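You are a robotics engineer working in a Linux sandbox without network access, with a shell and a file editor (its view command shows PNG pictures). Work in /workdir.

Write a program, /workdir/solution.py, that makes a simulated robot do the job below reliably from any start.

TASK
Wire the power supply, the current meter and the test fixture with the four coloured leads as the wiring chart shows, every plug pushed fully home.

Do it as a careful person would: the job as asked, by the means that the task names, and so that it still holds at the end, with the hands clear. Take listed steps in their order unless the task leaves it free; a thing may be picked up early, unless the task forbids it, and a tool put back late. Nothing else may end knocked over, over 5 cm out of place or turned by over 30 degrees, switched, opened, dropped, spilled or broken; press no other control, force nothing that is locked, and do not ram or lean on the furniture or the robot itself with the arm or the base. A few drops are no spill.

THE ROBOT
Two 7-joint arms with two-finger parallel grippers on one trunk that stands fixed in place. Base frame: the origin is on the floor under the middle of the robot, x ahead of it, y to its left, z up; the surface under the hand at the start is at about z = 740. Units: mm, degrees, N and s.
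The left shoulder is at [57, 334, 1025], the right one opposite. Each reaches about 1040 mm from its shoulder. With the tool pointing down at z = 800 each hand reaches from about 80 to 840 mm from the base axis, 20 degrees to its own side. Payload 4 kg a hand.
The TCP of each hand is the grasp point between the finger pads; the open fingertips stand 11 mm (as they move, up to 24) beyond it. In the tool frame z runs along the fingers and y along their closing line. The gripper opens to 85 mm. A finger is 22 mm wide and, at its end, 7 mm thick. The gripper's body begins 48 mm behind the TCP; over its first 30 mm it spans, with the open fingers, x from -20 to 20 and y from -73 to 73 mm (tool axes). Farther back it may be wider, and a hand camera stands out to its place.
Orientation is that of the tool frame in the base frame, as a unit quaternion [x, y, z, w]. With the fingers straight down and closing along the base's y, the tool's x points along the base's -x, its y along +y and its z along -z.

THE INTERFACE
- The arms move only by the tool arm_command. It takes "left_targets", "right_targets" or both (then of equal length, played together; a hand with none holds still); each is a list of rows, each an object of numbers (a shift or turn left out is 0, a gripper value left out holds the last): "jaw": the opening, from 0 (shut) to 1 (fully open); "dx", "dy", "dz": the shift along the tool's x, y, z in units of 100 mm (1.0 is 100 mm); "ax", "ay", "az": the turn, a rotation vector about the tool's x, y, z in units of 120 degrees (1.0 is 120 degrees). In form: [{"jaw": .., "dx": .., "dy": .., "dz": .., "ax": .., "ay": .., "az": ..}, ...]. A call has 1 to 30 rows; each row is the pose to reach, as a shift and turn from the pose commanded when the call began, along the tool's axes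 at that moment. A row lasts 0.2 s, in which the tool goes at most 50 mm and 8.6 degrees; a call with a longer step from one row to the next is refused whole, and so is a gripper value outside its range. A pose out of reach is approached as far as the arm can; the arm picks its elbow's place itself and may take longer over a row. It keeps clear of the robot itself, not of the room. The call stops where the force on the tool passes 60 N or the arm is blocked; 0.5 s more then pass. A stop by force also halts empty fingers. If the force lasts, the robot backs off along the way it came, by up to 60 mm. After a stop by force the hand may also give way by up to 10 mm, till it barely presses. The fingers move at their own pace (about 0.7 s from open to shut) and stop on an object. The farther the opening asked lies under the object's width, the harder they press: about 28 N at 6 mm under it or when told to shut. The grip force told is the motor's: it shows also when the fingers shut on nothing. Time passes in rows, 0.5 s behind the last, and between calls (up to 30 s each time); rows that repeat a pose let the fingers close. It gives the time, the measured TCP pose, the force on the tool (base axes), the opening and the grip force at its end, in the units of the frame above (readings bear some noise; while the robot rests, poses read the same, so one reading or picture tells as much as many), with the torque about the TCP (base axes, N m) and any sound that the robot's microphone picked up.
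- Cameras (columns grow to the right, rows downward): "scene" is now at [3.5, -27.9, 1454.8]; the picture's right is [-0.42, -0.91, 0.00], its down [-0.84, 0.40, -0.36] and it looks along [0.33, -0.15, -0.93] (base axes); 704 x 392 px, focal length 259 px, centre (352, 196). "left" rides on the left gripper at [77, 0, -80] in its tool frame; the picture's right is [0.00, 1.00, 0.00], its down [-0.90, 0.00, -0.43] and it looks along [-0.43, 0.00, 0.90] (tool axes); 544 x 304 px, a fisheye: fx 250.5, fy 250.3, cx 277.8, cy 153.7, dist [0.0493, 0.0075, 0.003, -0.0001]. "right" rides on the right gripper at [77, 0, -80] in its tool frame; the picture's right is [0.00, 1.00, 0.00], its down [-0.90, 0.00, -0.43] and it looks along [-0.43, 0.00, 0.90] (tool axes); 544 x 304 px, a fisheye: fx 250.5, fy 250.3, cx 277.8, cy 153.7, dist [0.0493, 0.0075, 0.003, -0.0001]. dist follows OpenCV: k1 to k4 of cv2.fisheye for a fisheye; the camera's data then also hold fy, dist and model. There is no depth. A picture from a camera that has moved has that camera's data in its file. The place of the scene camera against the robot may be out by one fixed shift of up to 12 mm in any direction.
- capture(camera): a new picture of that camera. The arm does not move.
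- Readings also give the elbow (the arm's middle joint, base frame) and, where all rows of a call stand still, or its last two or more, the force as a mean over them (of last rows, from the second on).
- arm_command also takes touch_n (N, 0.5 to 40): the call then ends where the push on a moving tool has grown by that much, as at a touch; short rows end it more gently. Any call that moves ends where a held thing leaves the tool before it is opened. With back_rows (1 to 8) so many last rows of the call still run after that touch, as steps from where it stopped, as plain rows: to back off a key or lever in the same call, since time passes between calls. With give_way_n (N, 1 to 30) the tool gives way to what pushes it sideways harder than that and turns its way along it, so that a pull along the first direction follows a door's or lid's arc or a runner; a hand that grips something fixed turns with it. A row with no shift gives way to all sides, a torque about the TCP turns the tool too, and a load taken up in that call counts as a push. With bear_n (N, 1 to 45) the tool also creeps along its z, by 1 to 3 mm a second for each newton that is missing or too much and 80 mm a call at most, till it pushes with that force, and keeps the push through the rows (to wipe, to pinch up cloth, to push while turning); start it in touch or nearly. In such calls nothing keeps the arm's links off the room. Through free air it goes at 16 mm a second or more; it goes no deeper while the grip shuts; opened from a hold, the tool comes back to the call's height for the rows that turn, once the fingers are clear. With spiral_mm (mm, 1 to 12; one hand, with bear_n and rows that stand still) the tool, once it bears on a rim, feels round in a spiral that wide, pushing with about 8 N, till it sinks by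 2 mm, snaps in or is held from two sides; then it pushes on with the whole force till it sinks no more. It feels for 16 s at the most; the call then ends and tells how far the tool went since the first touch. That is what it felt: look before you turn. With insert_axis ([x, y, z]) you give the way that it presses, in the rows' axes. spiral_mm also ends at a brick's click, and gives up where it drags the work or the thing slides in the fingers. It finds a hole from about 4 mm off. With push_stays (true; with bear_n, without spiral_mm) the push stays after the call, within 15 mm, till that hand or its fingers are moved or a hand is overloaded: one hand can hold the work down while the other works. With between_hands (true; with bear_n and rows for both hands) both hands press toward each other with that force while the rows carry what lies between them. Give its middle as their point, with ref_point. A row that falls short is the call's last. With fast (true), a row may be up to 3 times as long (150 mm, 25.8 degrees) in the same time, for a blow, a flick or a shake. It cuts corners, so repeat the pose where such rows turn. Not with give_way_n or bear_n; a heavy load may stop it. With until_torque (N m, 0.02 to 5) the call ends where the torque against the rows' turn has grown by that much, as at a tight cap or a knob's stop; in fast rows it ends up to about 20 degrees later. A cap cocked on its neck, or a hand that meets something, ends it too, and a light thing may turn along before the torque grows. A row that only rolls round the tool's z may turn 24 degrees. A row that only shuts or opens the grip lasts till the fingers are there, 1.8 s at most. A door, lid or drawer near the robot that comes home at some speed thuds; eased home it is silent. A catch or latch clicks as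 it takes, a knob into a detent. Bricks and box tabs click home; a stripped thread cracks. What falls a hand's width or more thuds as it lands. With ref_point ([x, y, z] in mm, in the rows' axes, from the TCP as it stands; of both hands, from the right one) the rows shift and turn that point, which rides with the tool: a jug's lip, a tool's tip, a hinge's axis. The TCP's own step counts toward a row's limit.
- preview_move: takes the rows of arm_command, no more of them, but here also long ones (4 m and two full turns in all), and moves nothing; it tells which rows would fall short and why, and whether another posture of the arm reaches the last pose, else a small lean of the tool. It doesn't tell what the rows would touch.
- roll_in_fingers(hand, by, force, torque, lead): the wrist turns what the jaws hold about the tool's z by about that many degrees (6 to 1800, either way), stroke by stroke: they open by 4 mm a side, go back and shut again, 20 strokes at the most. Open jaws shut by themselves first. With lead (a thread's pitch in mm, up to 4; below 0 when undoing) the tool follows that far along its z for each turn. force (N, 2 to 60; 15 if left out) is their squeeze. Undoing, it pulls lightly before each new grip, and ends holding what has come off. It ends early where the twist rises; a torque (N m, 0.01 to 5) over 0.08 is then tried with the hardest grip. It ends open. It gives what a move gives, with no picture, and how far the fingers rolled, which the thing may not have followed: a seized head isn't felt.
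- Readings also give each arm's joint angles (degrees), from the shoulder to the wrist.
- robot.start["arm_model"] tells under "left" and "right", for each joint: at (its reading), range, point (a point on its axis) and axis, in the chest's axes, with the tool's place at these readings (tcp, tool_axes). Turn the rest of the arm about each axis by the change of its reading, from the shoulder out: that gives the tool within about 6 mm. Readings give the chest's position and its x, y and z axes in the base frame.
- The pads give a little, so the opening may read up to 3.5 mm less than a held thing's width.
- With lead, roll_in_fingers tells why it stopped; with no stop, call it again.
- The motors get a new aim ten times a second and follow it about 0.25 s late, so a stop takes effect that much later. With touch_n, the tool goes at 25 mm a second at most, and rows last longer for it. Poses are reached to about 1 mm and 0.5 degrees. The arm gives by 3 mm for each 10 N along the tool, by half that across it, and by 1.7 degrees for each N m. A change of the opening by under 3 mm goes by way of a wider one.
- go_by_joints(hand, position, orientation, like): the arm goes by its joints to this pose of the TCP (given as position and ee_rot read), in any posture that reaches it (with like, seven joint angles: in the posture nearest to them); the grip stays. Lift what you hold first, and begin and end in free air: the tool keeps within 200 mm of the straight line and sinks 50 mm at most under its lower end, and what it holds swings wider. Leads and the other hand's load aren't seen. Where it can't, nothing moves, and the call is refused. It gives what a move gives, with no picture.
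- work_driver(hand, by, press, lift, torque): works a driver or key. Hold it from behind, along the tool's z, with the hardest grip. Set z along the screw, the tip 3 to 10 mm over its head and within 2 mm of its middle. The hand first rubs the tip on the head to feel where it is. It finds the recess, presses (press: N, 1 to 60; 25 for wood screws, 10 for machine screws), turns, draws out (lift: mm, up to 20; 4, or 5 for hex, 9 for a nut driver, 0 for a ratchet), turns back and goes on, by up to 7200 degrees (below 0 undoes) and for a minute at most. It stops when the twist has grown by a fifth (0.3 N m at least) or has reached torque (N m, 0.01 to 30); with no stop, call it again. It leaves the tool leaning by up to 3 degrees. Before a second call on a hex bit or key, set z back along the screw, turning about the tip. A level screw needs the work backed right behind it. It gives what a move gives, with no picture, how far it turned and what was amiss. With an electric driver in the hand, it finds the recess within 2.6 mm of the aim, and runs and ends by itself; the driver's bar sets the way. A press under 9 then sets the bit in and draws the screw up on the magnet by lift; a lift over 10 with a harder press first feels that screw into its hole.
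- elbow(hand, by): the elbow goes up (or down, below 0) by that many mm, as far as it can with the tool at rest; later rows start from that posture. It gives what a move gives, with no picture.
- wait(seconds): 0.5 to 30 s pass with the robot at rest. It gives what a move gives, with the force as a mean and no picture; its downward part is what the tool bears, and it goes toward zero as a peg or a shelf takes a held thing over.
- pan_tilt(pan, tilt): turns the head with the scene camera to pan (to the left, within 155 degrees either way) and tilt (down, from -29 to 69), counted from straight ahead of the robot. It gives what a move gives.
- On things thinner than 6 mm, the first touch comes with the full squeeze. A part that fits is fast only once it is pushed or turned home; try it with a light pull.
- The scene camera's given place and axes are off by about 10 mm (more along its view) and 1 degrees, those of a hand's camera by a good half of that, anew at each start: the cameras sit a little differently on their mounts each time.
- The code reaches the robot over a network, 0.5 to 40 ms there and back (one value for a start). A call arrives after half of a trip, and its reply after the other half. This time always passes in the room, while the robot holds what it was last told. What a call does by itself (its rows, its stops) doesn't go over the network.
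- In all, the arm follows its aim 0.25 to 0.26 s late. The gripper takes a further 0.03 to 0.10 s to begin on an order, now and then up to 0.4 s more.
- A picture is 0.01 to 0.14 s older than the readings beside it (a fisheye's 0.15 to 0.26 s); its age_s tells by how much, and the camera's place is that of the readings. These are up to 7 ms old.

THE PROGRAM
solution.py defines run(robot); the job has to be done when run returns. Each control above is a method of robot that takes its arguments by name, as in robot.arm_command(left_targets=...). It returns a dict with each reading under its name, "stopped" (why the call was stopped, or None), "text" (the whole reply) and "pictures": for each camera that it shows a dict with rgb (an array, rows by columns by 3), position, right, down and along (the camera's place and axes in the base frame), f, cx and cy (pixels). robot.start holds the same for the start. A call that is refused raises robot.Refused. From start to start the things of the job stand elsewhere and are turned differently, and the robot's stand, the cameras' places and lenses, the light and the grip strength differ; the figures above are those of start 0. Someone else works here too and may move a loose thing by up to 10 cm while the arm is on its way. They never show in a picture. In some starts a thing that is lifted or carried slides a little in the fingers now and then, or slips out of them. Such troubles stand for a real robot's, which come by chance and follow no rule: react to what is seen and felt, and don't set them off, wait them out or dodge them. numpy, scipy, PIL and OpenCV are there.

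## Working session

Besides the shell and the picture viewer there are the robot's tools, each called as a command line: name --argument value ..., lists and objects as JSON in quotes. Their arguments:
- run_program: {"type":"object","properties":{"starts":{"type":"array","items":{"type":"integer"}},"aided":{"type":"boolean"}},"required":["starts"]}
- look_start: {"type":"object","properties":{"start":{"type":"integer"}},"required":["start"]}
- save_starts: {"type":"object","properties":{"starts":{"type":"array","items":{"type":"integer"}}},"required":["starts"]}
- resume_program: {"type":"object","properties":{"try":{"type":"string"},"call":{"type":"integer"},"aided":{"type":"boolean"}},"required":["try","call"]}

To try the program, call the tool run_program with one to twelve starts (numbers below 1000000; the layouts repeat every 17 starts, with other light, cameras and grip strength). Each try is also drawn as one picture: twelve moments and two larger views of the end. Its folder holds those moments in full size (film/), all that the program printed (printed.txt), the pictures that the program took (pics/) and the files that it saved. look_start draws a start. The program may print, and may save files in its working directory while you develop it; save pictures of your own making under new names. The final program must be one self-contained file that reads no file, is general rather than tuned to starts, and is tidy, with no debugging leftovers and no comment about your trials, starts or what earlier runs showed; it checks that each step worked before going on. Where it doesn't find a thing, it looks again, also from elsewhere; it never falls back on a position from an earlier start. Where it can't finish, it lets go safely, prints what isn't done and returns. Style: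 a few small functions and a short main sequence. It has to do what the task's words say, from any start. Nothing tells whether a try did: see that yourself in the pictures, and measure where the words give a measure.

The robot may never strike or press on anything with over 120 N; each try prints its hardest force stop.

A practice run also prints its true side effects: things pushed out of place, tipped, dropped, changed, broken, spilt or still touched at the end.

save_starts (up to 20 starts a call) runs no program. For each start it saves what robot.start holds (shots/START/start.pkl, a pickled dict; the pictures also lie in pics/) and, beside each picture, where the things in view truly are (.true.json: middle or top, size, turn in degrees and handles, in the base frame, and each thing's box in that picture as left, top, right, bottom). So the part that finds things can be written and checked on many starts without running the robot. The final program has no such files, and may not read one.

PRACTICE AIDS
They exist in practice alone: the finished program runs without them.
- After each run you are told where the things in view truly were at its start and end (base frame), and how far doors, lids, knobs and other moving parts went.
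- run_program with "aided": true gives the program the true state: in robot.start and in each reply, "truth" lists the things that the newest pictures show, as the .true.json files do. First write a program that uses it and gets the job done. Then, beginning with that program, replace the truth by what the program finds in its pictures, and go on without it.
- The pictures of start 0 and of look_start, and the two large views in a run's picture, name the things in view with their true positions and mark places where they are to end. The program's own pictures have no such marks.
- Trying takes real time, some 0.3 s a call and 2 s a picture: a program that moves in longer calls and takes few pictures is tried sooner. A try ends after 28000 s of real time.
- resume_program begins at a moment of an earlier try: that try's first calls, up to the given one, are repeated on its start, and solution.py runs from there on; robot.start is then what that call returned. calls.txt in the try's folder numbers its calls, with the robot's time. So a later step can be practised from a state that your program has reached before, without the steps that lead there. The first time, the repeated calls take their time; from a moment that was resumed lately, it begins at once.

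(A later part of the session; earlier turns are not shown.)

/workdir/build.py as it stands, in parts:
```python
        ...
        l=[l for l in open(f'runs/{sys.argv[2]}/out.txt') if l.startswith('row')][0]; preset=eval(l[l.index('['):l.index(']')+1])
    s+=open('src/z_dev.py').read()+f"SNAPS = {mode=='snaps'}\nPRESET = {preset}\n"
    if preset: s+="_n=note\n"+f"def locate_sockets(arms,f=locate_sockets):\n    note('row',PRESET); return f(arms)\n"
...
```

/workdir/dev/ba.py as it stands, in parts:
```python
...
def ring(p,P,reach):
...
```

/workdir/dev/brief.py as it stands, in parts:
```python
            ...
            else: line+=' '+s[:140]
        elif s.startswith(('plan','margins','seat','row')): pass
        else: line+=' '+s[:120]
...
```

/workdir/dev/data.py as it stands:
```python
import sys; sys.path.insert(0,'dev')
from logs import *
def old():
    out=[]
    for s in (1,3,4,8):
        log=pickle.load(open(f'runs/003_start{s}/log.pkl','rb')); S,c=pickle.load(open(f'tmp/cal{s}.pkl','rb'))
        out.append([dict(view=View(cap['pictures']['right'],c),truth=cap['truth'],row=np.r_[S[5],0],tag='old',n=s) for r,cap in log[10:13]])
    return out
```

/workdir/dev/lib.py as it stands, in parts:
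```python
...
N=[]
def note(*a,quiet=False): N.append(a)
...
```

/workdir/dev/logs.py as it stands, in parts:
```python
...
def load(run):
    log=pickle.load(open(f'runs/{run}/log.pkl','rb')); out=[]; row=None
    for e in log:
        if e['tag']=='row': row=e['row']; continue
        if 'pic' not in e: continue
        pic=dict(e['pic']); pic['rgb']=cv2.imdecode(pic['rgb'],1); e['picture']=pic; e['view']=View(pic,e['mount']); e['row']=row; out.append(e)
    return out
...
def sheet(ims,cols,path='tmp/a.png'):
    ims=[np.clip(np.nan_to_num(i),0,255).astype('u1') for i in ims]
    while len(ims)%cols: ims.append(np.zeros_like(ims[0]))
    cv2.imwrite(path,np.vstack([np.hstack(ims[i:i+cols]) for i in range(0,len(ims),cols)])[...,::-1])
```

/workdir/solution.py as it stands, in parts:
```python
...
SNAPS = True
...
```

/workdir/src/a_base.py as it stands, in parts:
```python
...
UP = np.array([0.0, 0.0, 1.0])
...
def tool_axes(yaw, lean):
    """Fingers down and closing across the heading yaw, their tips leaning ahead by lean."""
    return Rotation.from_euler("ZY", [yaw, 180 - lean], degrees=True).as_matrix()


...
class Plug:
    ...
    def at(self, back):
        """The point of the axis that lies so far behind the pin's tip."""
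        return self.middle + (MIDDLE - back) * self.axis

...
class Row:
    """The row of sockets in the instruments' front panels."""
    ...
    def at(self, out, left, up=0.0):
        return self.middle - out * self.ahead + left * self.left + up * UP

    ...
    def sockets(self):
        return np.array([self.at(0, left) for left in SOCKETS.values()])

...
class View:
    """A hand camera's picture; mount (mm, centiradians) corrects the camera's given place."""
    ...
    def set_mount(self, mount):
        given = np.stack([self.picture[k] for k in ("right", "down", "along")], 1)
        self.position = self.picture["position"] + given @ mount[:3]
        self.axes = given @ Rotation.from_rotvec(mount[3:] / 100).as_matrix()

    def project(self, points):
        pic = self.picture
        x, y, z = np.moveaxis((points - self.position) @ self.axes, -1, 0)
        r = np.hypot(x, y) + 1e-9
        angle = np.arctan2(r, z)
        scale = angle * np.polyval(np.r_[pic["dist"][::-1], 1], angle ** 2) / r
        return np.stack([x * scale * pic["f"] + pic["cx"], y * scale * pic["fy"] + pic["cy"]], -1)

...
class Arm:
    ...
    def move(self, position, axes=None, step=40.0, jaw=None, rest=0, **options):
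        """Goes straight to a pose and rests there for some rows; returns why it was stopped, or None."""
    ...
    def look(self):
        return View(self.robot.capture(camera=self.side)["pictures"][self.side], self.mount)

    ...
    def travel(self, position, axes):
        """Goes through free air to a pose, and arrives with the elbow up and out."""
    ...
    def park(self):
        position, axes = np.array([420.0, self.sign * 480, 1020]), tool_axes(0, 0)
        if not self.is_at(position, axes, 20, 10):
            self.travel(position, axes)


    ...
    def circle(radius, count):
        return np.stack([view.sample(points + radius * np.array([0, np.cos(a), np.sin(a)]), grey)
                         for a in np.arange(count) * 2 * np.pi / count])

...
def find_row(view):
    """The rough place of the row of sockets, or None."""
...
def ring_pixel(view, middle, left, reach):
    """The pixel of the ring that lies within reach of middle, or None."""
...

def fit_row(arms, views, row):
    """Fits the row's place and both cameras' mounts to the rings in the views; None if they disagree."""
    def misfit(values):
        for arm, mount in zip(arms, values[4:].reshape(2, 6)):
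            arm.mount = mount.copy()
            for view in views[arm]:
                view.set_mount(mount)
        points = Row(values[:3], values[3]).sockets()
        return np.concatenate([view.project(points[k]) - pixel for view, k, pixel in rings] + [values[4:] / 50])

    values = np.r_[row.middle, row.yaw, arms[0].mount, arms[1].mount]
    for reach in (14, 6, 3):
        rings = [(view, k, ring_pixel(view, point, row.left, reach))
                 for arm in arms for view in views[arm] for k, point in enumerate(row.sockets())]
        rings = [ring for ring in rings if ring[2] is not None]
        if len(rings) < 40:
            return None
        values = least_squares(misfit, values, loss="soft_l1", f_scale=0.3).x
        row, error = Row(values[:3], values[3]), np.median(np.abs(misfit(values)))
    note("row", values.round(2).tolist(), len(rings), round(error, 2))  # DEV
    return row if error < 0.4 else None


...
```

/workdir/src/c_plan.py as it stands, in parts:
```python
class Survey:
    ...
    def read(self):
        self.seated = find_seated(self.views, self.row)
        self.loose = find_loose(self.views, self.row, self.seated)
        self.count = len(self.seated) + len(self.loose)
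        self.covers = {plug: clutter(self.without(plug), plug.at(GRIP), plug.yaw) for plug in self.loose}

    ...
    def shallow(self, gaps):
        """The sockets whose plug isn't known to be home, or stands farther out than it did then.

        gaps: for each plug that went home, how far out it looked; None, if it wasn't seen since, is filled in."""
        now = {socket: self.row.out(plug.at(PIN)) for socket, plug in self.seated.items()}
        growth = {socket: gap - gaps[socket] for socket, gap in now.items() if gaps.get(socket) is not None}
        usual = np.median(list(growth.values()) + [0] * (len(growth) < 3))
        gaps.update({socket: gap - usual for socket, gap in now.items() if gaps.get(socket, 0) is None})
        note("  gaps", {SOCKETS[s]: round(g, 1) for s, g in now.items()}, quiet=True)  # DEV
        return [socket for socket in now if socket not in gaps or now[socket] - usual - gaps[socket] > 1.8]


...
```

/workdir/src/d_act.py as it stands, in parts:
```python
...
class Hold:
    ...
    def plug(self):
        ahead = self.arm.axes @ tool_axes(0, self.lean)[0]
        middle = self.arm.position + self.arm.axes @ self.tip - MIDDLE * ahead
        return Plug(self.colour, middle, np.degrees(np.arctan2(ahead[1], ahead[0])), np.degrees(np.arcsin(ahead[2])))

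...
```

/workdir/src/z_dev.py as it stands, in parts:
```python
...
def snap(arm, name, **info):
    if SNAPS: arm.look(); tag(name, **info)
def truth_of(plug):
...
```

```bash
cd /workdir; python3 dev/brief.py $(ls runs | grep ^007) | cut -c1-260
```

```text
== 007_start1
 missing 0 7
c35 t=61 n0 cl yellow [ -69 -145 -31] -30 fixture 12 V h0.99 w12.6 H0.91/0.9/2 e1.5 o1.0,0.8 p15.6S
c60 t=96 n1 cl black [-172 51 -31] -6 fixture GND h0.95 w12.4 H0.95/1.7/-1 e3.8 o-0.2,0.6 p15.5S
c85 t=137 n2 cl red [-88 89 -30] 3 supply 12 V h0.98 w12.0 H0.88/1.0/3 e5.4 o0.3,0.7 p16.6S
c110 t=172 n3 clblu0.4, blue [-63 46 -30] 1 supply 5 V h0.98 BLOCK[-0.1  0.4 -0.3] [-0.4  1.3  0.4] True w12.3 H0.74/0.9/4 e4.1 o0.1,0.2 p16.8S
c136 t=210 n4 clblu1.1, red [-85 9 -30] -36 meter AMP h0.98 w12.3 H0.88/0.3/2 e3.9 o0.1,0.1 p16.3S
c162 t=247 n5 clblu1.3, black [-160 -36 -30] 56 supply GND h0.97 w12.4 H0.94/1.7/-1 e1.0 o1.5,0.4 p15.9S
c187 t=286 n6 clblu1.3, yellow [ -79 -244 -30] -23 meter COM h0.99 w11.9 H0.88/2.2/1 e4.6 o-0.1,0.5 p16.1S
c211 t=320 n7 clblu1.2, blue [-56 147 -29] -28 fixture 5 V drag 14 0.18 [-54.  45.   0.] 0.19 w2.7 FAILED
c229 t=343 n7 cl blue [-79 206 -30] -11 fixture 5 V h0.98 w12.4 H0.87/0.6/2 e3.3 o0.4,0.3 p15.3S
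c254 t=380 n8 cl END call 255 t=384
== 007_start2
c31 t=54 n0 cl yellow [-163 -84 -31] -2 fixture 12 V h0.99 w11.8 H0.93/0.4/1 e4.1 o0.1,0.2 p15.2S
c55 t=96 n1 cl black [-150 56 -31] 11 fixture GND h0.89 w12.0 H0.95/1.1/-3 e4.3 o0.1,0.7 p15.1S
c76 t=130 n2 cl red [-86 100 -29] 7 meter AMP h0.98 w12.1 H0.74/0.5/1 e3.8 o1.0,0.5 p16.1S
c100 t=164 n3 cl blue [-130 144 -29] -15 supply 5 V h0.99 w12.0 H0.88/0.2/2 e3.7 o0.4,0.9 p15.8S
c122 t=197 n4 cl black [-124 -35 -31] 39 supply GND h0.92 w12.0 H0.95/1.1/-1 e4.7 o0.3,0.5 p16.0S
c144 t=230 n5 cl blue [-98 227 -28] 18 fixture 5 V h0.99 w11.8 H0.89/1.2/7T[0.9,0.4,1.5]94 e0.6 o0.2,-0.2 p16.2S
c168 t=265 n6 cl red [-57 14 -29] 24 supply 12 V h0.98 w12.2 H0.89/2.0/1T[2.6,-0.0,0.3]90 e3.5 o0.8,0.5 p16.0S
c192 t=298 n7 cl yellow [ -82 -227 -31] -15 meter COM h0.99 w12.6 H0.91/0.9/5 e3.5 o0.5,1.0 p16.4S
c217 t=332 n8 cl END call 218 t=336
== 007_start5
c31 t=52 n0 clred0.7, blue [-72 129 -29] 1 supply 5 V h0.98 w12.1 H0.88/0.2/1 e3.8 o0.0,0.3 p15.0S
c56 t=89 n1 clred0.5, red [-127 82 -29] 1 supply 12 V h0.98 w12.3 H0.9/1.1/0 e4.4 o-0.4,0.6 p15.5S
c81 t=132 n2 cl black [-49 5 -31] 2 supply GND h0.91 w11.9 H0.93/0.3/-4 e4.5 o-0.1,0.2 p15.3S
c103 t=164 n3 cl red [-123 6 -30] -45 meter AMP h0.99 w12.2 H0.89/0.9/2 e0.5 o0.2,0.8 p15.0S
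c128 t=202 n4 cl yellow [ -96 -178 -31] -13 meter COM h0.99 w12.1 H0.93/1.3/1T[2.2,-0.4,-0.3]90 e4.2 o-0.1,0.4 p15.4S
c156 t=245 n5 cl black [-46 -69 -31] -32 fixture GND h0.91 w12.2 H0.94/0.7/-2T[2.4,-0.2,0.2]90 e2.5 o-0.7,0.7 p14.6S
c182 t=280 n6 cl yellow [-115 -245 -29] -61 fixture 12 V h0.99 w11.9 H0.94/2.0/0T[3.3,0.4,-0.1]89 e3.2 o-0.2,0.1 p15.4S
c209 t=316 n7 cl blue [-66 213 -29] 21 fixture 5 V h0.98 w12.4 H0.87/0.2/1 e4.0 o0.3,0.1 p15.2S
c232 t=355 n8 ['fixture GND'] cl w12.0 o-0.4,-0.4 p13.3! o0.1,-0.5 p13.8!
c246 t=406 n8 cl END call 247 t=412
== 007_start9
c31 t=54 n0 cl yellow [-176 -110 -23] 31 fixture 12 V h0.71 w0.0 FAILED
c45 t=79 n0 cl red [-137 122 -36] 6 meter AMP h0.0 FAILED
c55 t=101 n0 cl yellow [-172 -70 -30] 32 fixture 12 V h0.0 FAILED
c65 t=125 n0 cl yellow [-135 -176 -18] 31 fixture 12 V h0.82 FAILED
c74 t=142 n0 cl blue [-101 100 -34] 19 supply 5 V h0.46 FAILED
c83 t=159 n0 cl black [-60 -8 -27] -16 fixture GND h0.11 FAILED
c92 t=176 n0 cl red [-138 47 -30] 14 meter AMP h0.38 FAILED
c101 t=194 n0 cl black [-92 -77 -19] -21 fixture GND h0.38 FAILED
c110 t=211 n0 cl blue [-132 172 -39] 22 supply 5 V h0.0 FAILED
c120 t=234 n0 cl blue [-101 139 -29] 20 supply 5 V h0.98 w12.0 H0.9/0.2/1 e3.9 o0.2,0.7 p14.8S
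c145 t=269 n1 cl red [-136 85 -29] 13 supply 12 V h0.98 w12.1 H0.92/0.6/1 e4.3 o0.8,0.5 p15.7S
c169 t=303 n2 cl black [-59 34 -30] -16 supply GND h0.9 w12.0 H0.95/0.8/-3 e2.0 o1.0,1.3 p15.6S
c193 t=337 n3 clblu0.3, red [-85 205 -29] 3 meter AMP h0.99 w11.9 H0.9/0.7/0 e4.0 o0.4,0.7 p15.1S
c214 t=369 n4 clblu0.3, yellow [-131 -136 -31] 32 fixture 12 V h0.0 FAILED
c224 t=390 n0 clred1.2,blu1.1,blu1.6,bla0.2, red [-17 -7 6] -1 supply 12 V h0.29 FAILED
c233 t=411 n0 clred1.1,blu1.0,blu1.5,bla0.2, black [-90 -80 -22] -26 fixture GND h0.31 FAILED
c242 t=433 n0 clred1.1,blu1.1,blu1.6,bla2.5, yellow [-135 -175 -18] 31 fixture 12 V h0.78 w0.0 FAILED
c257 t=463 n0 clred1.4,blu1.4,blu1.6,bla0.2, red [-17 -7 5] 0 supply 12 V h0.36 FAILED
c266 t=485 n0 clred0.2,red1.2,blu1.4,blu1.5,bla4.2, yellow [-176 -110 -23] 31 fixture 12 V h0.72 w0.0 FAILED
c281 t=516 n0 clred1.1,blu1.1,blu1.6,bla4.1, black [-90 -80 -22] -27 fixture GND drag 2 0.02 [-27.  12.   0.] 0.07 w0.3 FAILED
c294 t=545 n0 clred0.2,red1.2,blu1.1,blu1.6,bla0.8, yellow [-135 -175 -18] 31 fixture 12 V drag 2 0.02 [-25. -17.   0.] 0.08 w0.0 FAILED
c308 t=576 n0 clred1.2,blu1.0,blu1.6,bla3.2, red [-18 -7 6] 0 supply 12 V drag 10 0.12 [-44.  23.   0.] 0.12 w0.0 FAILED
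c322 t=606 n0 clred0.2,red1.2,blu1.2,blu1.6,bla2.9, yellow [-175 -109 -23] 31 fixture 12 V drag 2 0.02 [-10. -28.   0.] 0.1 w0.0 FAILED
c335 t=636 n0 clred0.2,red1.3,blu1.4,blu1.6,bla3.0, black [-91 -79 -22] -27 fixture GND h0.31 FAILED
c344 t=659 n0 clred0.2,red1.1,blu1.2,blu1.6, yellow [-135 -175 -18] 31 fixture 12 V h0.81 FAILED
c353 t=682 n0 clred1.2,blu1.2,blu1.6,bla4.6, yellow [-175 -109 -23] 31 fixture 12 V h0.73 w0.0 FAILED
c367 t=713 n0 clred1.3,blu1.2,blu1.7, black [-298 183 0] 90 fixture GND h0.21 FAILED
c377 t=743 n4 ['supply 12 V'] clblu0.3, black [-87 -39 -32] -25 fixture GND h0.92 w12.4 H0.95/0.6/-3 e4.0 o0.3,0.4 p15.4S
c399 t=775 n5 ['supply 12 V'] clblu0.2, blue [-109 245 -28] 30 fixture 5 V drag 2 0.02 [-25. -17.   0.] 0.08 w3.4 FAILED
c415 t=796 n5 ['supply 12 V'] cl yellow [-172 -70 -30] 32 meter COM h0.0 FAILED END call 422 t=819
```

```bash
cd /workdir; grep -h '^row' runs/00[67]*/out.txt; cat > dev/t11.py <<'E'
exec(open('dev/lib.py').read())
log=pickle.load(open('runs/007_start9/log.pkl','rb'))
E=[e for e in log if 'pic' in e][:11]
V=[]
for e in E:
    pic=dict(e['pic']); pic['rgb']=cv2.imdecode(pic['rgb'],1); V.append(View(pic,np.zeros(6)))
row=find_row(V[0]); print(row.middle,row.yaw); ims=[]
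true=Row(np.array([505,13,775.]),0)
for v in V:
    im=v.picture['rgb'].copy()
    for p in v.project(true.sockets()): cv2.circle(im,tuple(int(x) for x in p),2,(0,255,0),-1)
    for p in v.project(row.sockets()): cv2.circle(im,tuple(int(x) for x in p),2,(255,0,0),-1)
    ims.append(cv2.resize(cv2.rotate(im,cv2.ROTATE_180),None,fx=.75,fy=.75,interpolation=cv2.INTER_AREA))
sheet(ims,3)
E
python3 dev/t11.py
```

```text
row [605.02, 61.99, 774.94, 0.18, 1.41, -1.14, 8.31, 0.79, 0.07, -0.4, -2.33, -2.42, 2.08, 0.21, 0.79, -0.14] 90 0.11
row [554.88, -37.67, 774.75, 0.16, 4.97, -1.8, -3.61, 0.17, 0.46, 0.64, 4.1, -4.88, 3.81, -1.0, 0.5, 0.33] 97 0.09
row [604.76, 61.98, 775.43, 0.25, 1.15, -1.14, 7.86, 0.78, 0.13, -0.46, -2.7, -2.17, 1.65, 0.24, 0.92, -0.2] 92 0.13
row [604.22, -37.41, 775.28, 0.17, 0.7, -2.3, 7.29, 0.11, 1.3, -0.7, -1.7, 3.63, 4.43, -0.62, 0.74, -0.13] 97 0.14
row [504.43, 13.89, 774.65, -0.03, 1.57, -3.92, 0.18, 0.88, -0.02, -0.18, -0.41, 1.46, 4.89, -0.67, -0.2, -0.57] 95 0.1
row [505.06, 12.51, 774.49, 0.05, -17.14, -0.62, -14.23, -0.14, -4.02, 0.08, -6.83, 2.71, 1.92, -0.17, -1.09, -1.25] 49 0.06
[498.  25. 775.] -1.0
```

View /workdir/tmp/a.png

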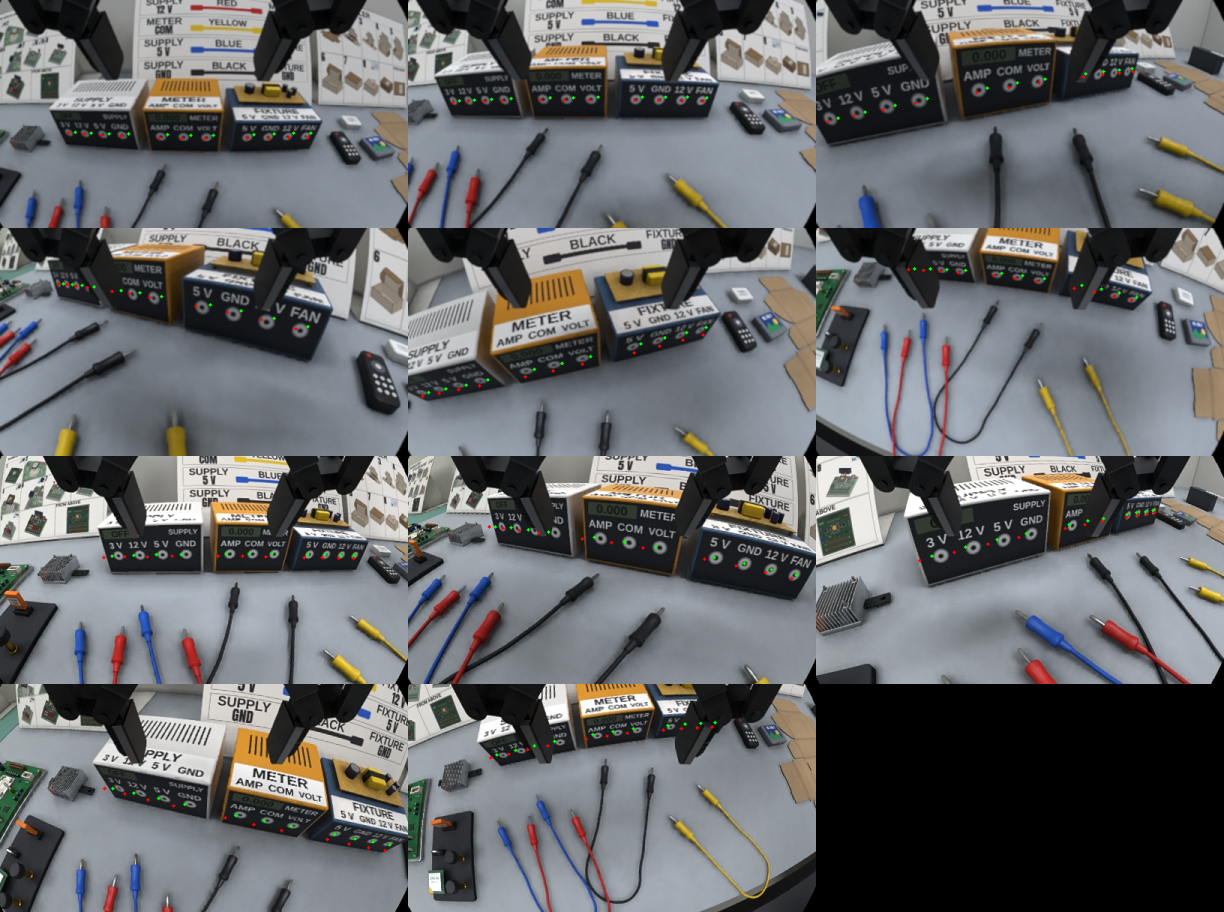

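```bash
cd /workdir; python3 - <<'E'
s=open('src/a_base.py').read()
a=s.index('def fit_row(')
s=s[:a]+'''def fit_row(views, row, reaches):
    """Fits the row's place and the cameras' mounts to the rings in each arm's views; None if they disagree."""
    def misfit(values):
        for arm, mount in zip(views, values[4:].reshape(-1, 6)):
            arm.mount = mount.copy()
            for view in views[arm]:
                view.set_mount(mount)
        points = Row(values[:3], values[3]).sockets()
        return np.concatenate([view.project(points[k]) - pixel for view, k, pixel in rings] + [values[4:] / 50])

    values = np.concatenate([row.middle, [row.yaw]] + [arm.mount for arm in views])
    for reach in reaches:
        rings = [(view, k, ring_pixel(view, point, row.left, reach))
                 for arm in views for view in views[arm] for k, point in enumerate(row.sockets())]
        rings = [ring for ring in rings if ring[2] is not None]
        if len(rings) < 15:
            return None
        values = least_squares(misfit, values, loss="soft_l1", f_scale=0.3).x
        row, error = Row(values[:3], values[3]), np.median(np.abs(misfit(values)))
    note("row" if len(views) > 1 else "  one", values.round(2).tolist(), len(rings), round(error, 2))  # DEV
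    return row if error < 0.4 and len(rings) >= 28 * len(views) else None


def look_at_row(arm, row):
    """Pictures of the sockets from several sides."""
    poses = ((110, 20, 110, 0, 30), (70, -20, 55, 20, 32), (65, 130, 55, -25, 28), (15, 60, 125, 15, 8),
             (120, 20, 150, -10, -5))
    views, arm.mount = [], np.zeros(6)
    for out, aside, up, yaw, lean in poses:
        position, axes = row.at(out, arm.sign * aside, up), tool_axes(row.yaw + arm.sign * yaw, lean)
        if not views:
            arm.travel(position + 30 * UP, axes)
        arm.move(position, axes, jaw=85, rest=3)
        views.append(arm.look())
    return views


def locate_sockets(arms):
    """The row of sockets, or None; finds each camera's mount on the way. Ends with the right hand parked."""
    for x, y in ((400, 0), (460, -100), (340, 100), (460, 100), (340, -100)):
        arms[0].park()
        position, axes = np.array([x, y, 930.0]), tool_axes(0, 30)
        arms[1].travel(position, axes)
        arms[1].move(position, axes, jaw=85)
        row, views = find_row(arms[1].look()), {}
        for arm, other in (arms[::-1], arms):
            if row:
                other.park()
                views[arm] = look_at_row(arm, row)
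                row = fit_row({arm: views[arm]}, find_row(views[arm][0]) or row, (14, 7, 4))
        row = row and fit_row(views, row, (5,))
        if row:
            return row
    return None

'''
open('src/a_base.py','w').write(s)
s=open('src/c_plan.py').read()
s=s.replace('''        return [socket for socket in now if socket not in gaps or now[socket] - usual - gaps[socket] > 1.8]''','''        return [socket for socket, plug in self.seated.items() if socket not in gaps
                or now[socket] - usual - gaps[socket] > (2.7 if plug.colour == "black" else 1.7)]''')
open('src/c_plan.py','w').write(s)
s=open('src/z_dev.py').read()
s=s.replace("if SNAPS: arm.look()","if SNAPS or name not in ('front', 'cable'): arm.look()")
open('src/z_dev.py','w').write(s)
s=open('dev/brief.py').read().replace("('plan','margins','seat','row')","('plan','margins','seat','row','one')"); open('dev/brief.py','w').write(s)
E
cat > dev/t11.py <<'E'
exec(open('dev/lib.py').read())
class A: pass
for run in sys.argv[1:]:
    log=pickle.load(open(f'runs/{run}/log.pkl','rb')); E=[e for e in log if 'pic' in e][:11]; V=[]; N.clear(); t=time.time()
    for e in E:
        pic=dict(e['pic']); pic['rgb']=cv2.imdecode(pic['rgb'],1); V.append(View(pic,np.zeros(6)))
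    row=find_row(V[0]); views={}
    for vs in (V[1:6],V[6:]):
        a=A(); a.mount=np.zeros(6); views[a]=vs; r=find_row(vs[0]); row=fit_row({a:vs},r or row,(14,7,4)); print('  ',r and r.middle,N[-1][1][:4],N[-1][2:],end='')
    fit_row(views,row,(5,)); print('\n',run,N[-1][1:],'%.1fs'%(time.time()-t))
E
python3 dev/t11.py 007_start9 007_start5 007_start2 007_start1; grep -h gaps runs/007_start5/all.txt | tail -4
```

```text
   [498.  24. 775.] [505.06, 12.5, 774.49, 0.05] (46, 0.06)   [504.   6. 775.] [504.5, 12.36, 776.2, 0.06] (48, 0.06)
 007_start9 ([504.79, 12.25, 775.39, 0.16, -7.41, 3.6, 1.19, -0.03, -0.96, -1.36, 3.82, 1.1, -8.08, 0.38, 1.0, -0.32], 94, 0.11) 9.4s
   [498.  15. 775.] [504.1, 13.24, 774.38, 0.06] (47, 0.06)   [512.  11. 775.] [504.69, 14.62, 775.34, -0.03] (48, 0.05)
 007_start5 ([504.43, 13.89, 774.65, -0.03, -0.41, 1.45, 4.89, -0.67, -0.2, -0.57, 1.56, -3.93, 0.18, 0.88, -0.01, -0.18], 95, 0.1) 8.8s
   [594. -37. 775.] [605.44, -38.81, 775.21, -0.18] (48, 0.16)   None [603.71, -36.48, 776.25, -0.01] (49, 0.1)
 007_start2 ([604.24, -37.36, 775.43, 0.18, -1.41, 3.96, 4.43, -0.53, 0.64, -0.15, 0.73, -2.17, 7.21, 0.12, 1.3, -0.7], 93, 0.17) 8.7s
   [606.  63. 775.] [604.79, 62.51, 774.04, 0.28] (43, 0.07)   None [604.59, 61.93, 776.48, 0.12] (49, 0.08)
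 007_start1 ([604.76, 61.99, 775.43, 0.25, -2.7, -2.17, 1.64, 0.24, 0.92, -0.2, 1.15, -1.14, 7.87, 0.78, 0.13, -0.46], 92, 0.13) 8.6s
  gaps {164: -0.1, 34: -0.2, 0: 0.2, 130: -0.2, 96: 0.6, -130: 0.5}
  gaps {164: 0.2, 34: 0.1, 0: 0.4, -164: 0.2, 130: 0.1, 96: 1.3, -130: 1.6}
  gaps {164: -1.1, 34: -1.0, 0: -0.7, -164: -0.7, 130: -1.1, -96: -0.8, 96: 2.1, -130: 1.9}
  gaps {164: -1.1, 34: -0.9, 0: -0.9, -164: -0.9, 130: -1.1, -96: -0.7, 96: 2.0, -130: 4.7}
```

```bash
cd /workdir && ls && ls runs && wc -l src/* && cat build.py && cat src/a_base.py
```

```text
build.py
dev
pics
runs
shots
solution.py
src
start0
tmp
002_start0
003_start1
003_start3
003_start4
003_start8
004_start15
005_start15
006_start1
006_start8
007_start1
007_start2
007_start5
007_start9
  339 src/a_base.py
  137 src/b_vis.py
  112 src/c_plan.py
  247 src/d_act.py
   51 src/z_dev.py
  886 total
import sys,os,re
mode=sys.argv[1]
s=''.join(open(f'src/{f}').read() for f in sorted(os.listdir('src')) if f[0] in 'abcd' and f.endswith('.py'))
if mode=='final':
    s=''.join(l for l in s.splitlines(True) if not l.rstrip().endswith('# DEV'))
else:
    preset=None
    if len(sys.argv)>2:
        l=[l for l in open(f'runs/{sys.argv[2]}/out.txt') if l.startswith('row')][0]; preset=eval(l[l.index('['):l.index(']')+1])
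    s+=open('src/z_dev.py').read()+f"SNAPS = {mode=='snaps'}\nPRESET = {preset}\n"
    if preset: s+="_n=note\n"+f"def locate_sockets(arms,f=locate_sockets):\n    note('row',PRESET); return f(arms)\n"
compile(s,'solution.py','exec'); open('solution.py','w').write(s); print(len(s.splitlines()),'lines')
"""Wires the supply, the meter and the fixture with the four leads. Units: mm, degrees, N."""
import copy
import functools
import itertools

import cv2
import numpy as np
from scipy import ndimage
from scipy.optimize import least_squares
from scipy.spatial.transform import Rotation

# The sockets' places along the row of instruments (to the left of the meter's COM).
SOCKETS = {
    "supply 3 V": 198, "supply 12 V": 164, "supply 5 V": 130, "supply GND": 96,
    "meter AMP": 34, "meter COM": 0, "meter VOLT": -34,
    "fixture 5 V": -96, "fixture GND": -130, "fixture 12 V": -164, "fixture FAN": -198,
}
CHART = {
    "red": ("supply 12 V", "meter AMP"),
    "yellow": ("meter COM", "fixture 12 V"),
    "blue": ("supply 5 V", "fixture 5 V"),
    "black": ("supply GND", "fixture GND"),
}
TABLE, SOCKET_HEIGHT, PANEL_HEIGHT = 740.0, 35.0, 82.0
# A plug's outline: its radius against the distance back from the pin's tip.
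PROFILE = np.array([(15, 5.2), (16.5, 6), (21, 6), (25, 5.4), (38, 5.4), (42, 6), (44.5, 6), (47, 3.3),
                    (56, 2.6), (56.5, 1.9), (66, 1.9)])
PIN, MIDDLE, REAR, RADIUS, CABLE = 15.0, 31.0, 56.0, 6.0, 350.0
# Nearly shut, the fingers end FINGER beyond the TCP; their pads reach PAD ahead and back.
FINGER, PAD = 24.3, 11.0
# The pads take a plug GRIP behind its tip; they come down on it, and leave it, opened to JAW.
GRIP, JAW = 33.0, 19.0
ROUNDS = 30
UP = np.array([0.0, 0.0, 1.0])


def heading(yaw):
    yaw = np.radians(yaw)
    return np.stack([np.cos(yaw), np.sin(yaw), np.zeros_like(yaw)], -1)


def tool_axes(yaw, lean):
    """Fingers down and closing across the heading yaw, their tips leaning ahead by lean."""
    return Rotation.from_euler("ZY", [yaw, 180 - lean], degrees=True).as_matrix()


def turn_between(a, b):
    return Rotation.from_matrix(a.T @ b).as_rotvec(degrees=True)


def grid(origin, *axes):
    """The points origin + a * u + b * v + ... for pairs (values, unit vector)."""
    values = np.meshgrid(*[a for a, _ in axes], indexing="ij", sparse=True)
    return origin + sum(v[..., None] * unit for v, (_, unit) in zip(values, axes))


class Plug:
    """A plug by its colour, the middle of its body and the way that its pin points."""

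    def __init__(self, colour, middle, yaw, pitch=0.0):
        self.colour, self.middle, self.yaw, self.pitch = colour, middle, (yaw + 180) % 360 - 180, pitch
        self.across = heading(yaw + 90)
        self.axis = heading(yaw) * np.cos(np.radians(pitch)) + UP * np.sin(np.radians(pitch))
        self.score = 0.0

    def at(self, back):
        """The point of the axis that lies so far behind the pin's tip."""
        return self.middle + (MIDDLE - back) * self.axis

    def changed(self, change):
        """Shifted (ahead, left, up) and turned (yaw, pitch)."""
        shift = change[0] * self.axis + change[1] * self.across + change[2] * np.cross(self.axis, self.across)
        return Plug(self.colour, self.middle + shift, self.yaw + change[3], self.pitch + change[4])

    def distance(self, other):
        return np.linalg.norm(self.middle - other.middle)


class Row:
    """The row of sockets in the instruments' front panels."""

    def __init__(self, middle, yaw):
        self.middle, self.yaw, self.ahead, self.left = middle, yaw, heading(yaw), heading(yaw + 90)

    def at(self, out, left, up=0.0):
        return self.middle - out * self.ahead + left * self.left + up * UP

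    def out(self, points):
        return (self.middle - points) @ self.ahead

    def sockets(self):
        return np.array([self.at(0, left) for left in SOCKETS.values()])

    def home(self, colour, socket):
        """A plug that is pushed fully into this socket."""
        return Plug(colour, self.at(MIDDLE - PIN, SOCKETS[socket]), self.yaw)


class View:
    """A hand camera's picture; mount (mm, centiradians) corrects the camera's given place."""

    def __init__(self, picture, mount):
        self.picture = picture
        self.rgb = np.asarray(picture["rgb"], np.float32)
        self.set_mount(mount)

    def set_mount(self, mount):
        given = np.stack([self.picture[k] for k in ("right", "down", "along")], 1)
        self.position = self.picture["position"] + given @ mount[:3]
        self.axes = given @ Rotation.from_rotvec(mount[3:] / 100).as_matrix()

    def project(self, points):
        pic = self.picture
        x, y, z = np.moveaxis((points - self.position) @ self.axes, -1, 0)
        r = np.hypot(x, y) + 1e-9
        angle = np.arctan2(r, z)
        scale = angle * np.polyval(np.r_[pic["dist"][::-1], 1], angle ** 2) / r
        return np.stack([x * scale * pic["f"] + pic["cx"], y * scale * pic["fy"] + pic["cy"]], -1)

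    def sample(self, points, image):
        """An image's values at a 2-D array of points; NaN outside the picture."""
        return cv2.remap(image, self.project(points).astype(np.float32), None, cv2.INTER_LINEAR,
                         borderValue=(np.nan,) * 4)

    def find_colours(self, row):
        """Rates each pixel (0 to 1) for each lead's colour, in the light that the table shows."""
        table = grid(row.at(0, 0, -SOCKET_HEIGHT), (np.arange(5, 260, 6.0), -row.ahead),
                     (np.arange(-270, 270, 6.0), row.left))
        table = self.sample(table, self.rgb).reshape(-1, 3)
        table = table[np.isfinite(table[:, 0])]
        table = table if len(table) > 50 else self.rgb.reshape(-1, 3)
        table = table[np.argsort(table.min(1))][len(table) * 6 // 10:len(table) * 9 // 10]
        r, g, b = np.moveaxis(self.rgb / np.median(table, 0), -1, 0)
        high, low = np.maximum(r, np.maximum(g, b)), np.minimum(r, np.minimum(g, b))
        light = np.maximum(high, 0.5)
        maps = {"red": np.minimum(r - g, r - 2 * g + b) / light / 0.68,
                "yellow": np.minimum(g - b, 2 * g - r - b) / light / 0.42,
                "blue": np.minimum(b - g, b - r) / light / 0.46,
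                "black": (0.63 - 2 * high + low) / 0.27, "any": np.ones_like(high)}
        self.maps = {colour: np.clip(value, 0, 1) for colour, value in maps.items()}
        return self

    def without(self, colour, *lines):
        """This view with lines (points, width) rubbed out of one colour's map."""
        view = copy.copy(self)
        view.maps = {**self.maps, colour: self.maps[colour].copy()}
        for points, width in lines:
            pixels = width * self.picture["f"] / np.linalg.norm(points[0] - self.position)
            cv2.polylines(view.maps[colour], [np.int32(8 * self.project(points))], False, 0, int(pixels) + 1, shift=3)
        return view


class Arm:
    def __init__(self, robot, side):
        self.robot, self.side = robot, side
        self.sign = 1 if side == "left" else -1
        self.model = robot.start["arm_model"][side]
        self.chest = np.array(robot.start["chest position"], float)
        self.mount = np.zeros(6)
        self.snapped = False
        self.read(robot.start)

    def read(self, reply):
        self.position = np.array(reply[self.side + "_position"], float)
        self.axes = Rotation.from_quat(reply[self.side + "_ee_rot"]).as_matrix()
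        self.force = np.array(reply[self.side + "_wrist_force"], float)
        self.opening = reply[self.side + "_opening"]
        self.snapped |= any(line.startswith("heard") and "snap" in line for line in reply["text"].splitlines())
        return reply["stopped"]

    def command(self, rows, **options):
        return self.read(self.robot.arm_command(**{self.side + "_targets": rows}, **options))

    def move(self, position, axes=None, step=40.0, jaw=None, rest=0, **options):
        """Goes straight to a pose and rests there for some rows; returns why it was stopped, or None."""
        axes = self.axes if axes is None else axes
        shift, turn = self.axes.T @ (position - self.position), turn_between(self.axes, axes)
        count = int(max(np.linalg.norm(shift) / step, np.linalg.norm(turn) / 7)) + 1
        whole = np.r_[shift / 100, turn / 120]
        rows = [dict(zip(("dx", "dy", "dz", "ax", "ay", "az"), map(float, whole * min(k / count, 1))))
                for k in range(1, min(count + rest, 30) + 1)]
        if jaw is not None:
            rows[0]["jaw"] = jaw / 85
        stopped = self.command(rows, **options)
        return self.move(position, axes, step, None, rest, **options) if count > 30 and not stopped else stopped

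    def is_at(self, position, axes, mm, degrees):
        return (np.linalg.norm(position - self.position) < mm
                and np.linalg.norm(turn_between(self.axes, axes)) < degrees)

    def settle_at(self, position, axes, mm):
        for _ in range(3):
            if self.is_at(position, axes, mm, 1.0) or self.move(position, axes, step=15):
                break
        return self.is_at(position, axes, 2.5, 2.5)

    def grip(self, width):
        self.command([{"jaw": width / 85}])

    def look(self):
        return View(self.robot.capture(camera=self.side)["pictures"][self.side], self.mount)

    def forward(self, joints):
        """The tool's place and axes, and a point of each joint, at these joint angles."""
        turn, shift, points = np.eye(3), self.chest, []
        change = np.radians(joints - self.model["at"])[:, None] * self.model["axis"]
        for point, step in zip(np.array(self.model["point"]), Rotation.from_rotvec(change).as_matrix()):
            points.append(turn @ point + shift)
            turn, shift = turn @ step, shift + turn @ (point - step @ point)
        return turn @ self.model["tcp"] + shift, turn @ np.array(self.model["tool_axes"]).T, points

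    def posture(self, position, axes):
        """Joint angles for a pose with the elbow up and out, and their margin (degrees) to any limit."""
        def misfit(joints):
            tcp, tool, points = self.forward(joints)
            upper, line = points[3] - points[1], points[5] - points[1]
            out = np.cross(UP, line) / np.linalg.norm(line[:2])
            swivel = np.arctan2(self.sign * upper @ out, upper @ np.cross(line, out) / np.linalg.norm(line))
            return np.r_[(tcp - position) / 2, turn_between(axes, tool), np.degrees(swivel) - 40]

        fit = least_squares(misfit, [0.0, 50, -50, 90, 60, 55, 90], max_nfev=30, xtol=1e-4)
        low, high = np.array(self.model["range"]).T
        low[3], low[5] = 20, 10
        return fit.x, min(np.min(fit.x - low), np.min(high - fit.x)) - 10 * np.abs(fit.fun).max()

    def travel(self, position, axes):
        """Goes through free air to a pose, and arrives with the elbow up and out."""
        like = self.posture(position, axes)[0]
        try:
            self.read(self.robot.go_by_joints(hand=self.side, position=position.tolist(), like=like.tolist(),
                                              orientation=Rotation.from_matrix(axes).as_quat().tolist()))
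        except self.robot.Refused as refusal:
            note("REFUSED", refusal)  # DEV
            self.move(position, axes)

    def park(self):
        position, axes = np.array([420.0, self.sign * 480, 1020]), tool_axes(0, 0)
        if not self.is_at(position, axes, 20, 10):
            self.travel(position, axes)


def ring_scores(view, points):
    """How much each point looks like the middle of a light ring round a dark hole."""
    grey = np.log(view.rgb.mean(2) + 10)

    def circle(radius, count):
        return np.stack([view.sample(points + radius * np.array([0, np.cos(a), np.sin(a)]), grey)
                         for a in np.arange(count) * 2 * np.pi / count])

    hole, ring, panel = circle(0, 1)[0], circle(5, 8), circle(10.5, 8)
    score = np.minimum(ring.min(0) - np.sort(panel, 0)[-2], 3 * (ring.mean(0) - hole))
    return np.clip(np.nan_to_num(score), 0, 0.5)


def find_row(view):
    """The rough place of the row of sockets, or None."""
    points = grid((TABLE + SOCKET_HEIGHT) * UP, (np.arange(400, 760, 2.0), heading(0)),
                  (np.arange(-450, 450, 1.0), heading(90)))
    score = ndimage.maximum_filter(ring_scores(view, points), (5, 9))
    best, row = 4.1, None
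    for yaw in np.arange(-15, 15.1, 1.0):
        steps = np.round(Row(np.zeros(3), yaw).sockets()[:, :2] / [2, 1]).astype(int)
        total = ndimage.uniform_filter(sum(np.roll(score, -step, (0, 1)) for step in steps), (3, 5))
        peak = np.unravel_index(total.argmax(), total.shape)
        if total[peak] > best:
            best, row = total[peak], Row(points[peak], yaw)
    return row


def ring_pixel(view, middle, left, reach):
    """The pixel of the ring that lies within reach of middle, or None."""
    def steps(half):
        return np.arange(-4 * half, 4 * half + 1) / 4

    radius = np.hypot(*np.meshgrid(steps(11), steps(11)))
    ring = cv2.GaussianBlur(np.float32((radius > 2.8) & (radius < 7.4)), (0, 0), 3)
    seen = view.sample(grid(middle, (steps(11 + reach), UP), (steps(11 + reach), left)), view.rgb).mean(2)
    match = cv2.matchTemplate(np.nan_to_num(seen), ring, cv2.TM_CCOEFF_NORMED)
    if match.max() < 0.88:
        return None
    i, j = np.array(ndimage.center_of_mass(np.maximum(match - match.max() + 0.05, 0))) / 4 - reach
    return view.project(middle + i * UP + j * left)


def fit_row(views, row, reaches):
    """Fits the row's place and the cameras' mounts to the rings in each arm's views; None if they disagree."""
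    def misfit(values):
        for arm, mount in zip(views, values[4:].reshape(-1, 6)):
            arm.mount = mount.copy()
            for view in views[arm]:
                view.set_mount(mount)
        points = Row(values[:3], values[3]).sockets()
        return np.concatenate([view.project(points[k]) - pixel for view, k, pixel in rings] + [values[4:] / 50])

    values = np.concatenate([row.middle, [row.yaw]] + [arm.mount for arm in views])
    for reach in reaches:
        rings = [(view, k, ring_pixel(view, point, row.left, reach))
                 for arm in views for view in views[arm] for k, point in enumerate(row.sockets())]
        rings = [ring for ring in rings if ring[2] is not None]
        if len(rings) < 15:
            return None
        values = least_squares(misfit, values, loss="soft_l1", f_scale=0.3).x
        row, error = Row(values[:3], values[3]), np.median(np.abs(misfit(values)))
    note("row" if len(views) > 1 else "  one", values.round(2).tolist(), len(rings), round(error, 2))  # DEV
    return row if error < 0.4 and len(rings) >= 28 * len(views) else None


def look_at_row(arm, row):
    """Pictures of the sockets from several sides."""
    poses = ((110, 20, 110, 0, 30), (70, -20, 55, 20, 32), (65, 130, 55, -25, 28), (15, 60, 125, 15, 8),
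             (120, 20, 150, -10, -5))
    views, arm.mount = [], np.zeros(6)
    for out, aside, up, yaw, lean in poses:
        position, axes = row.at(out, arm.sign * aside, up), tool_axes(row.yaw + arm.sign * yaw, lean)
        if not views:
            arm.travel(position + 30 * UP, axes)
        arm.move(position, axes, jaw=85, rest=3)
        views.append(arm.look())
    return views


def locate_sockets(arms):
    """The row of sockets, or None; finds each camera's mount on the way. Ends with the right hand parked."""
    for x, y in ((400, 0), (460, -100), (340, 100), (460, 100), (340, -100)):
        arms[0].park()
        position, axes = np.array([x, y, 930.0]), tool_axes(0, 30)
        arms[1].travel(position, axes)
        arms[1].move(position, axes, jaw=85)
        row, views = find_row(arms[1].look()), {}
        for arm, other in (arms[::-1], arms):
            if row:
                other.park()
                views[arm] = look_at_row(arm, row)
                row = fit_row({arm: views[arm]}, find_row(views[arm][0]) or row, (14, 7, 4))
        row = row and fit_row(views, row, (5,))
        if row:
            return row
    return None
```

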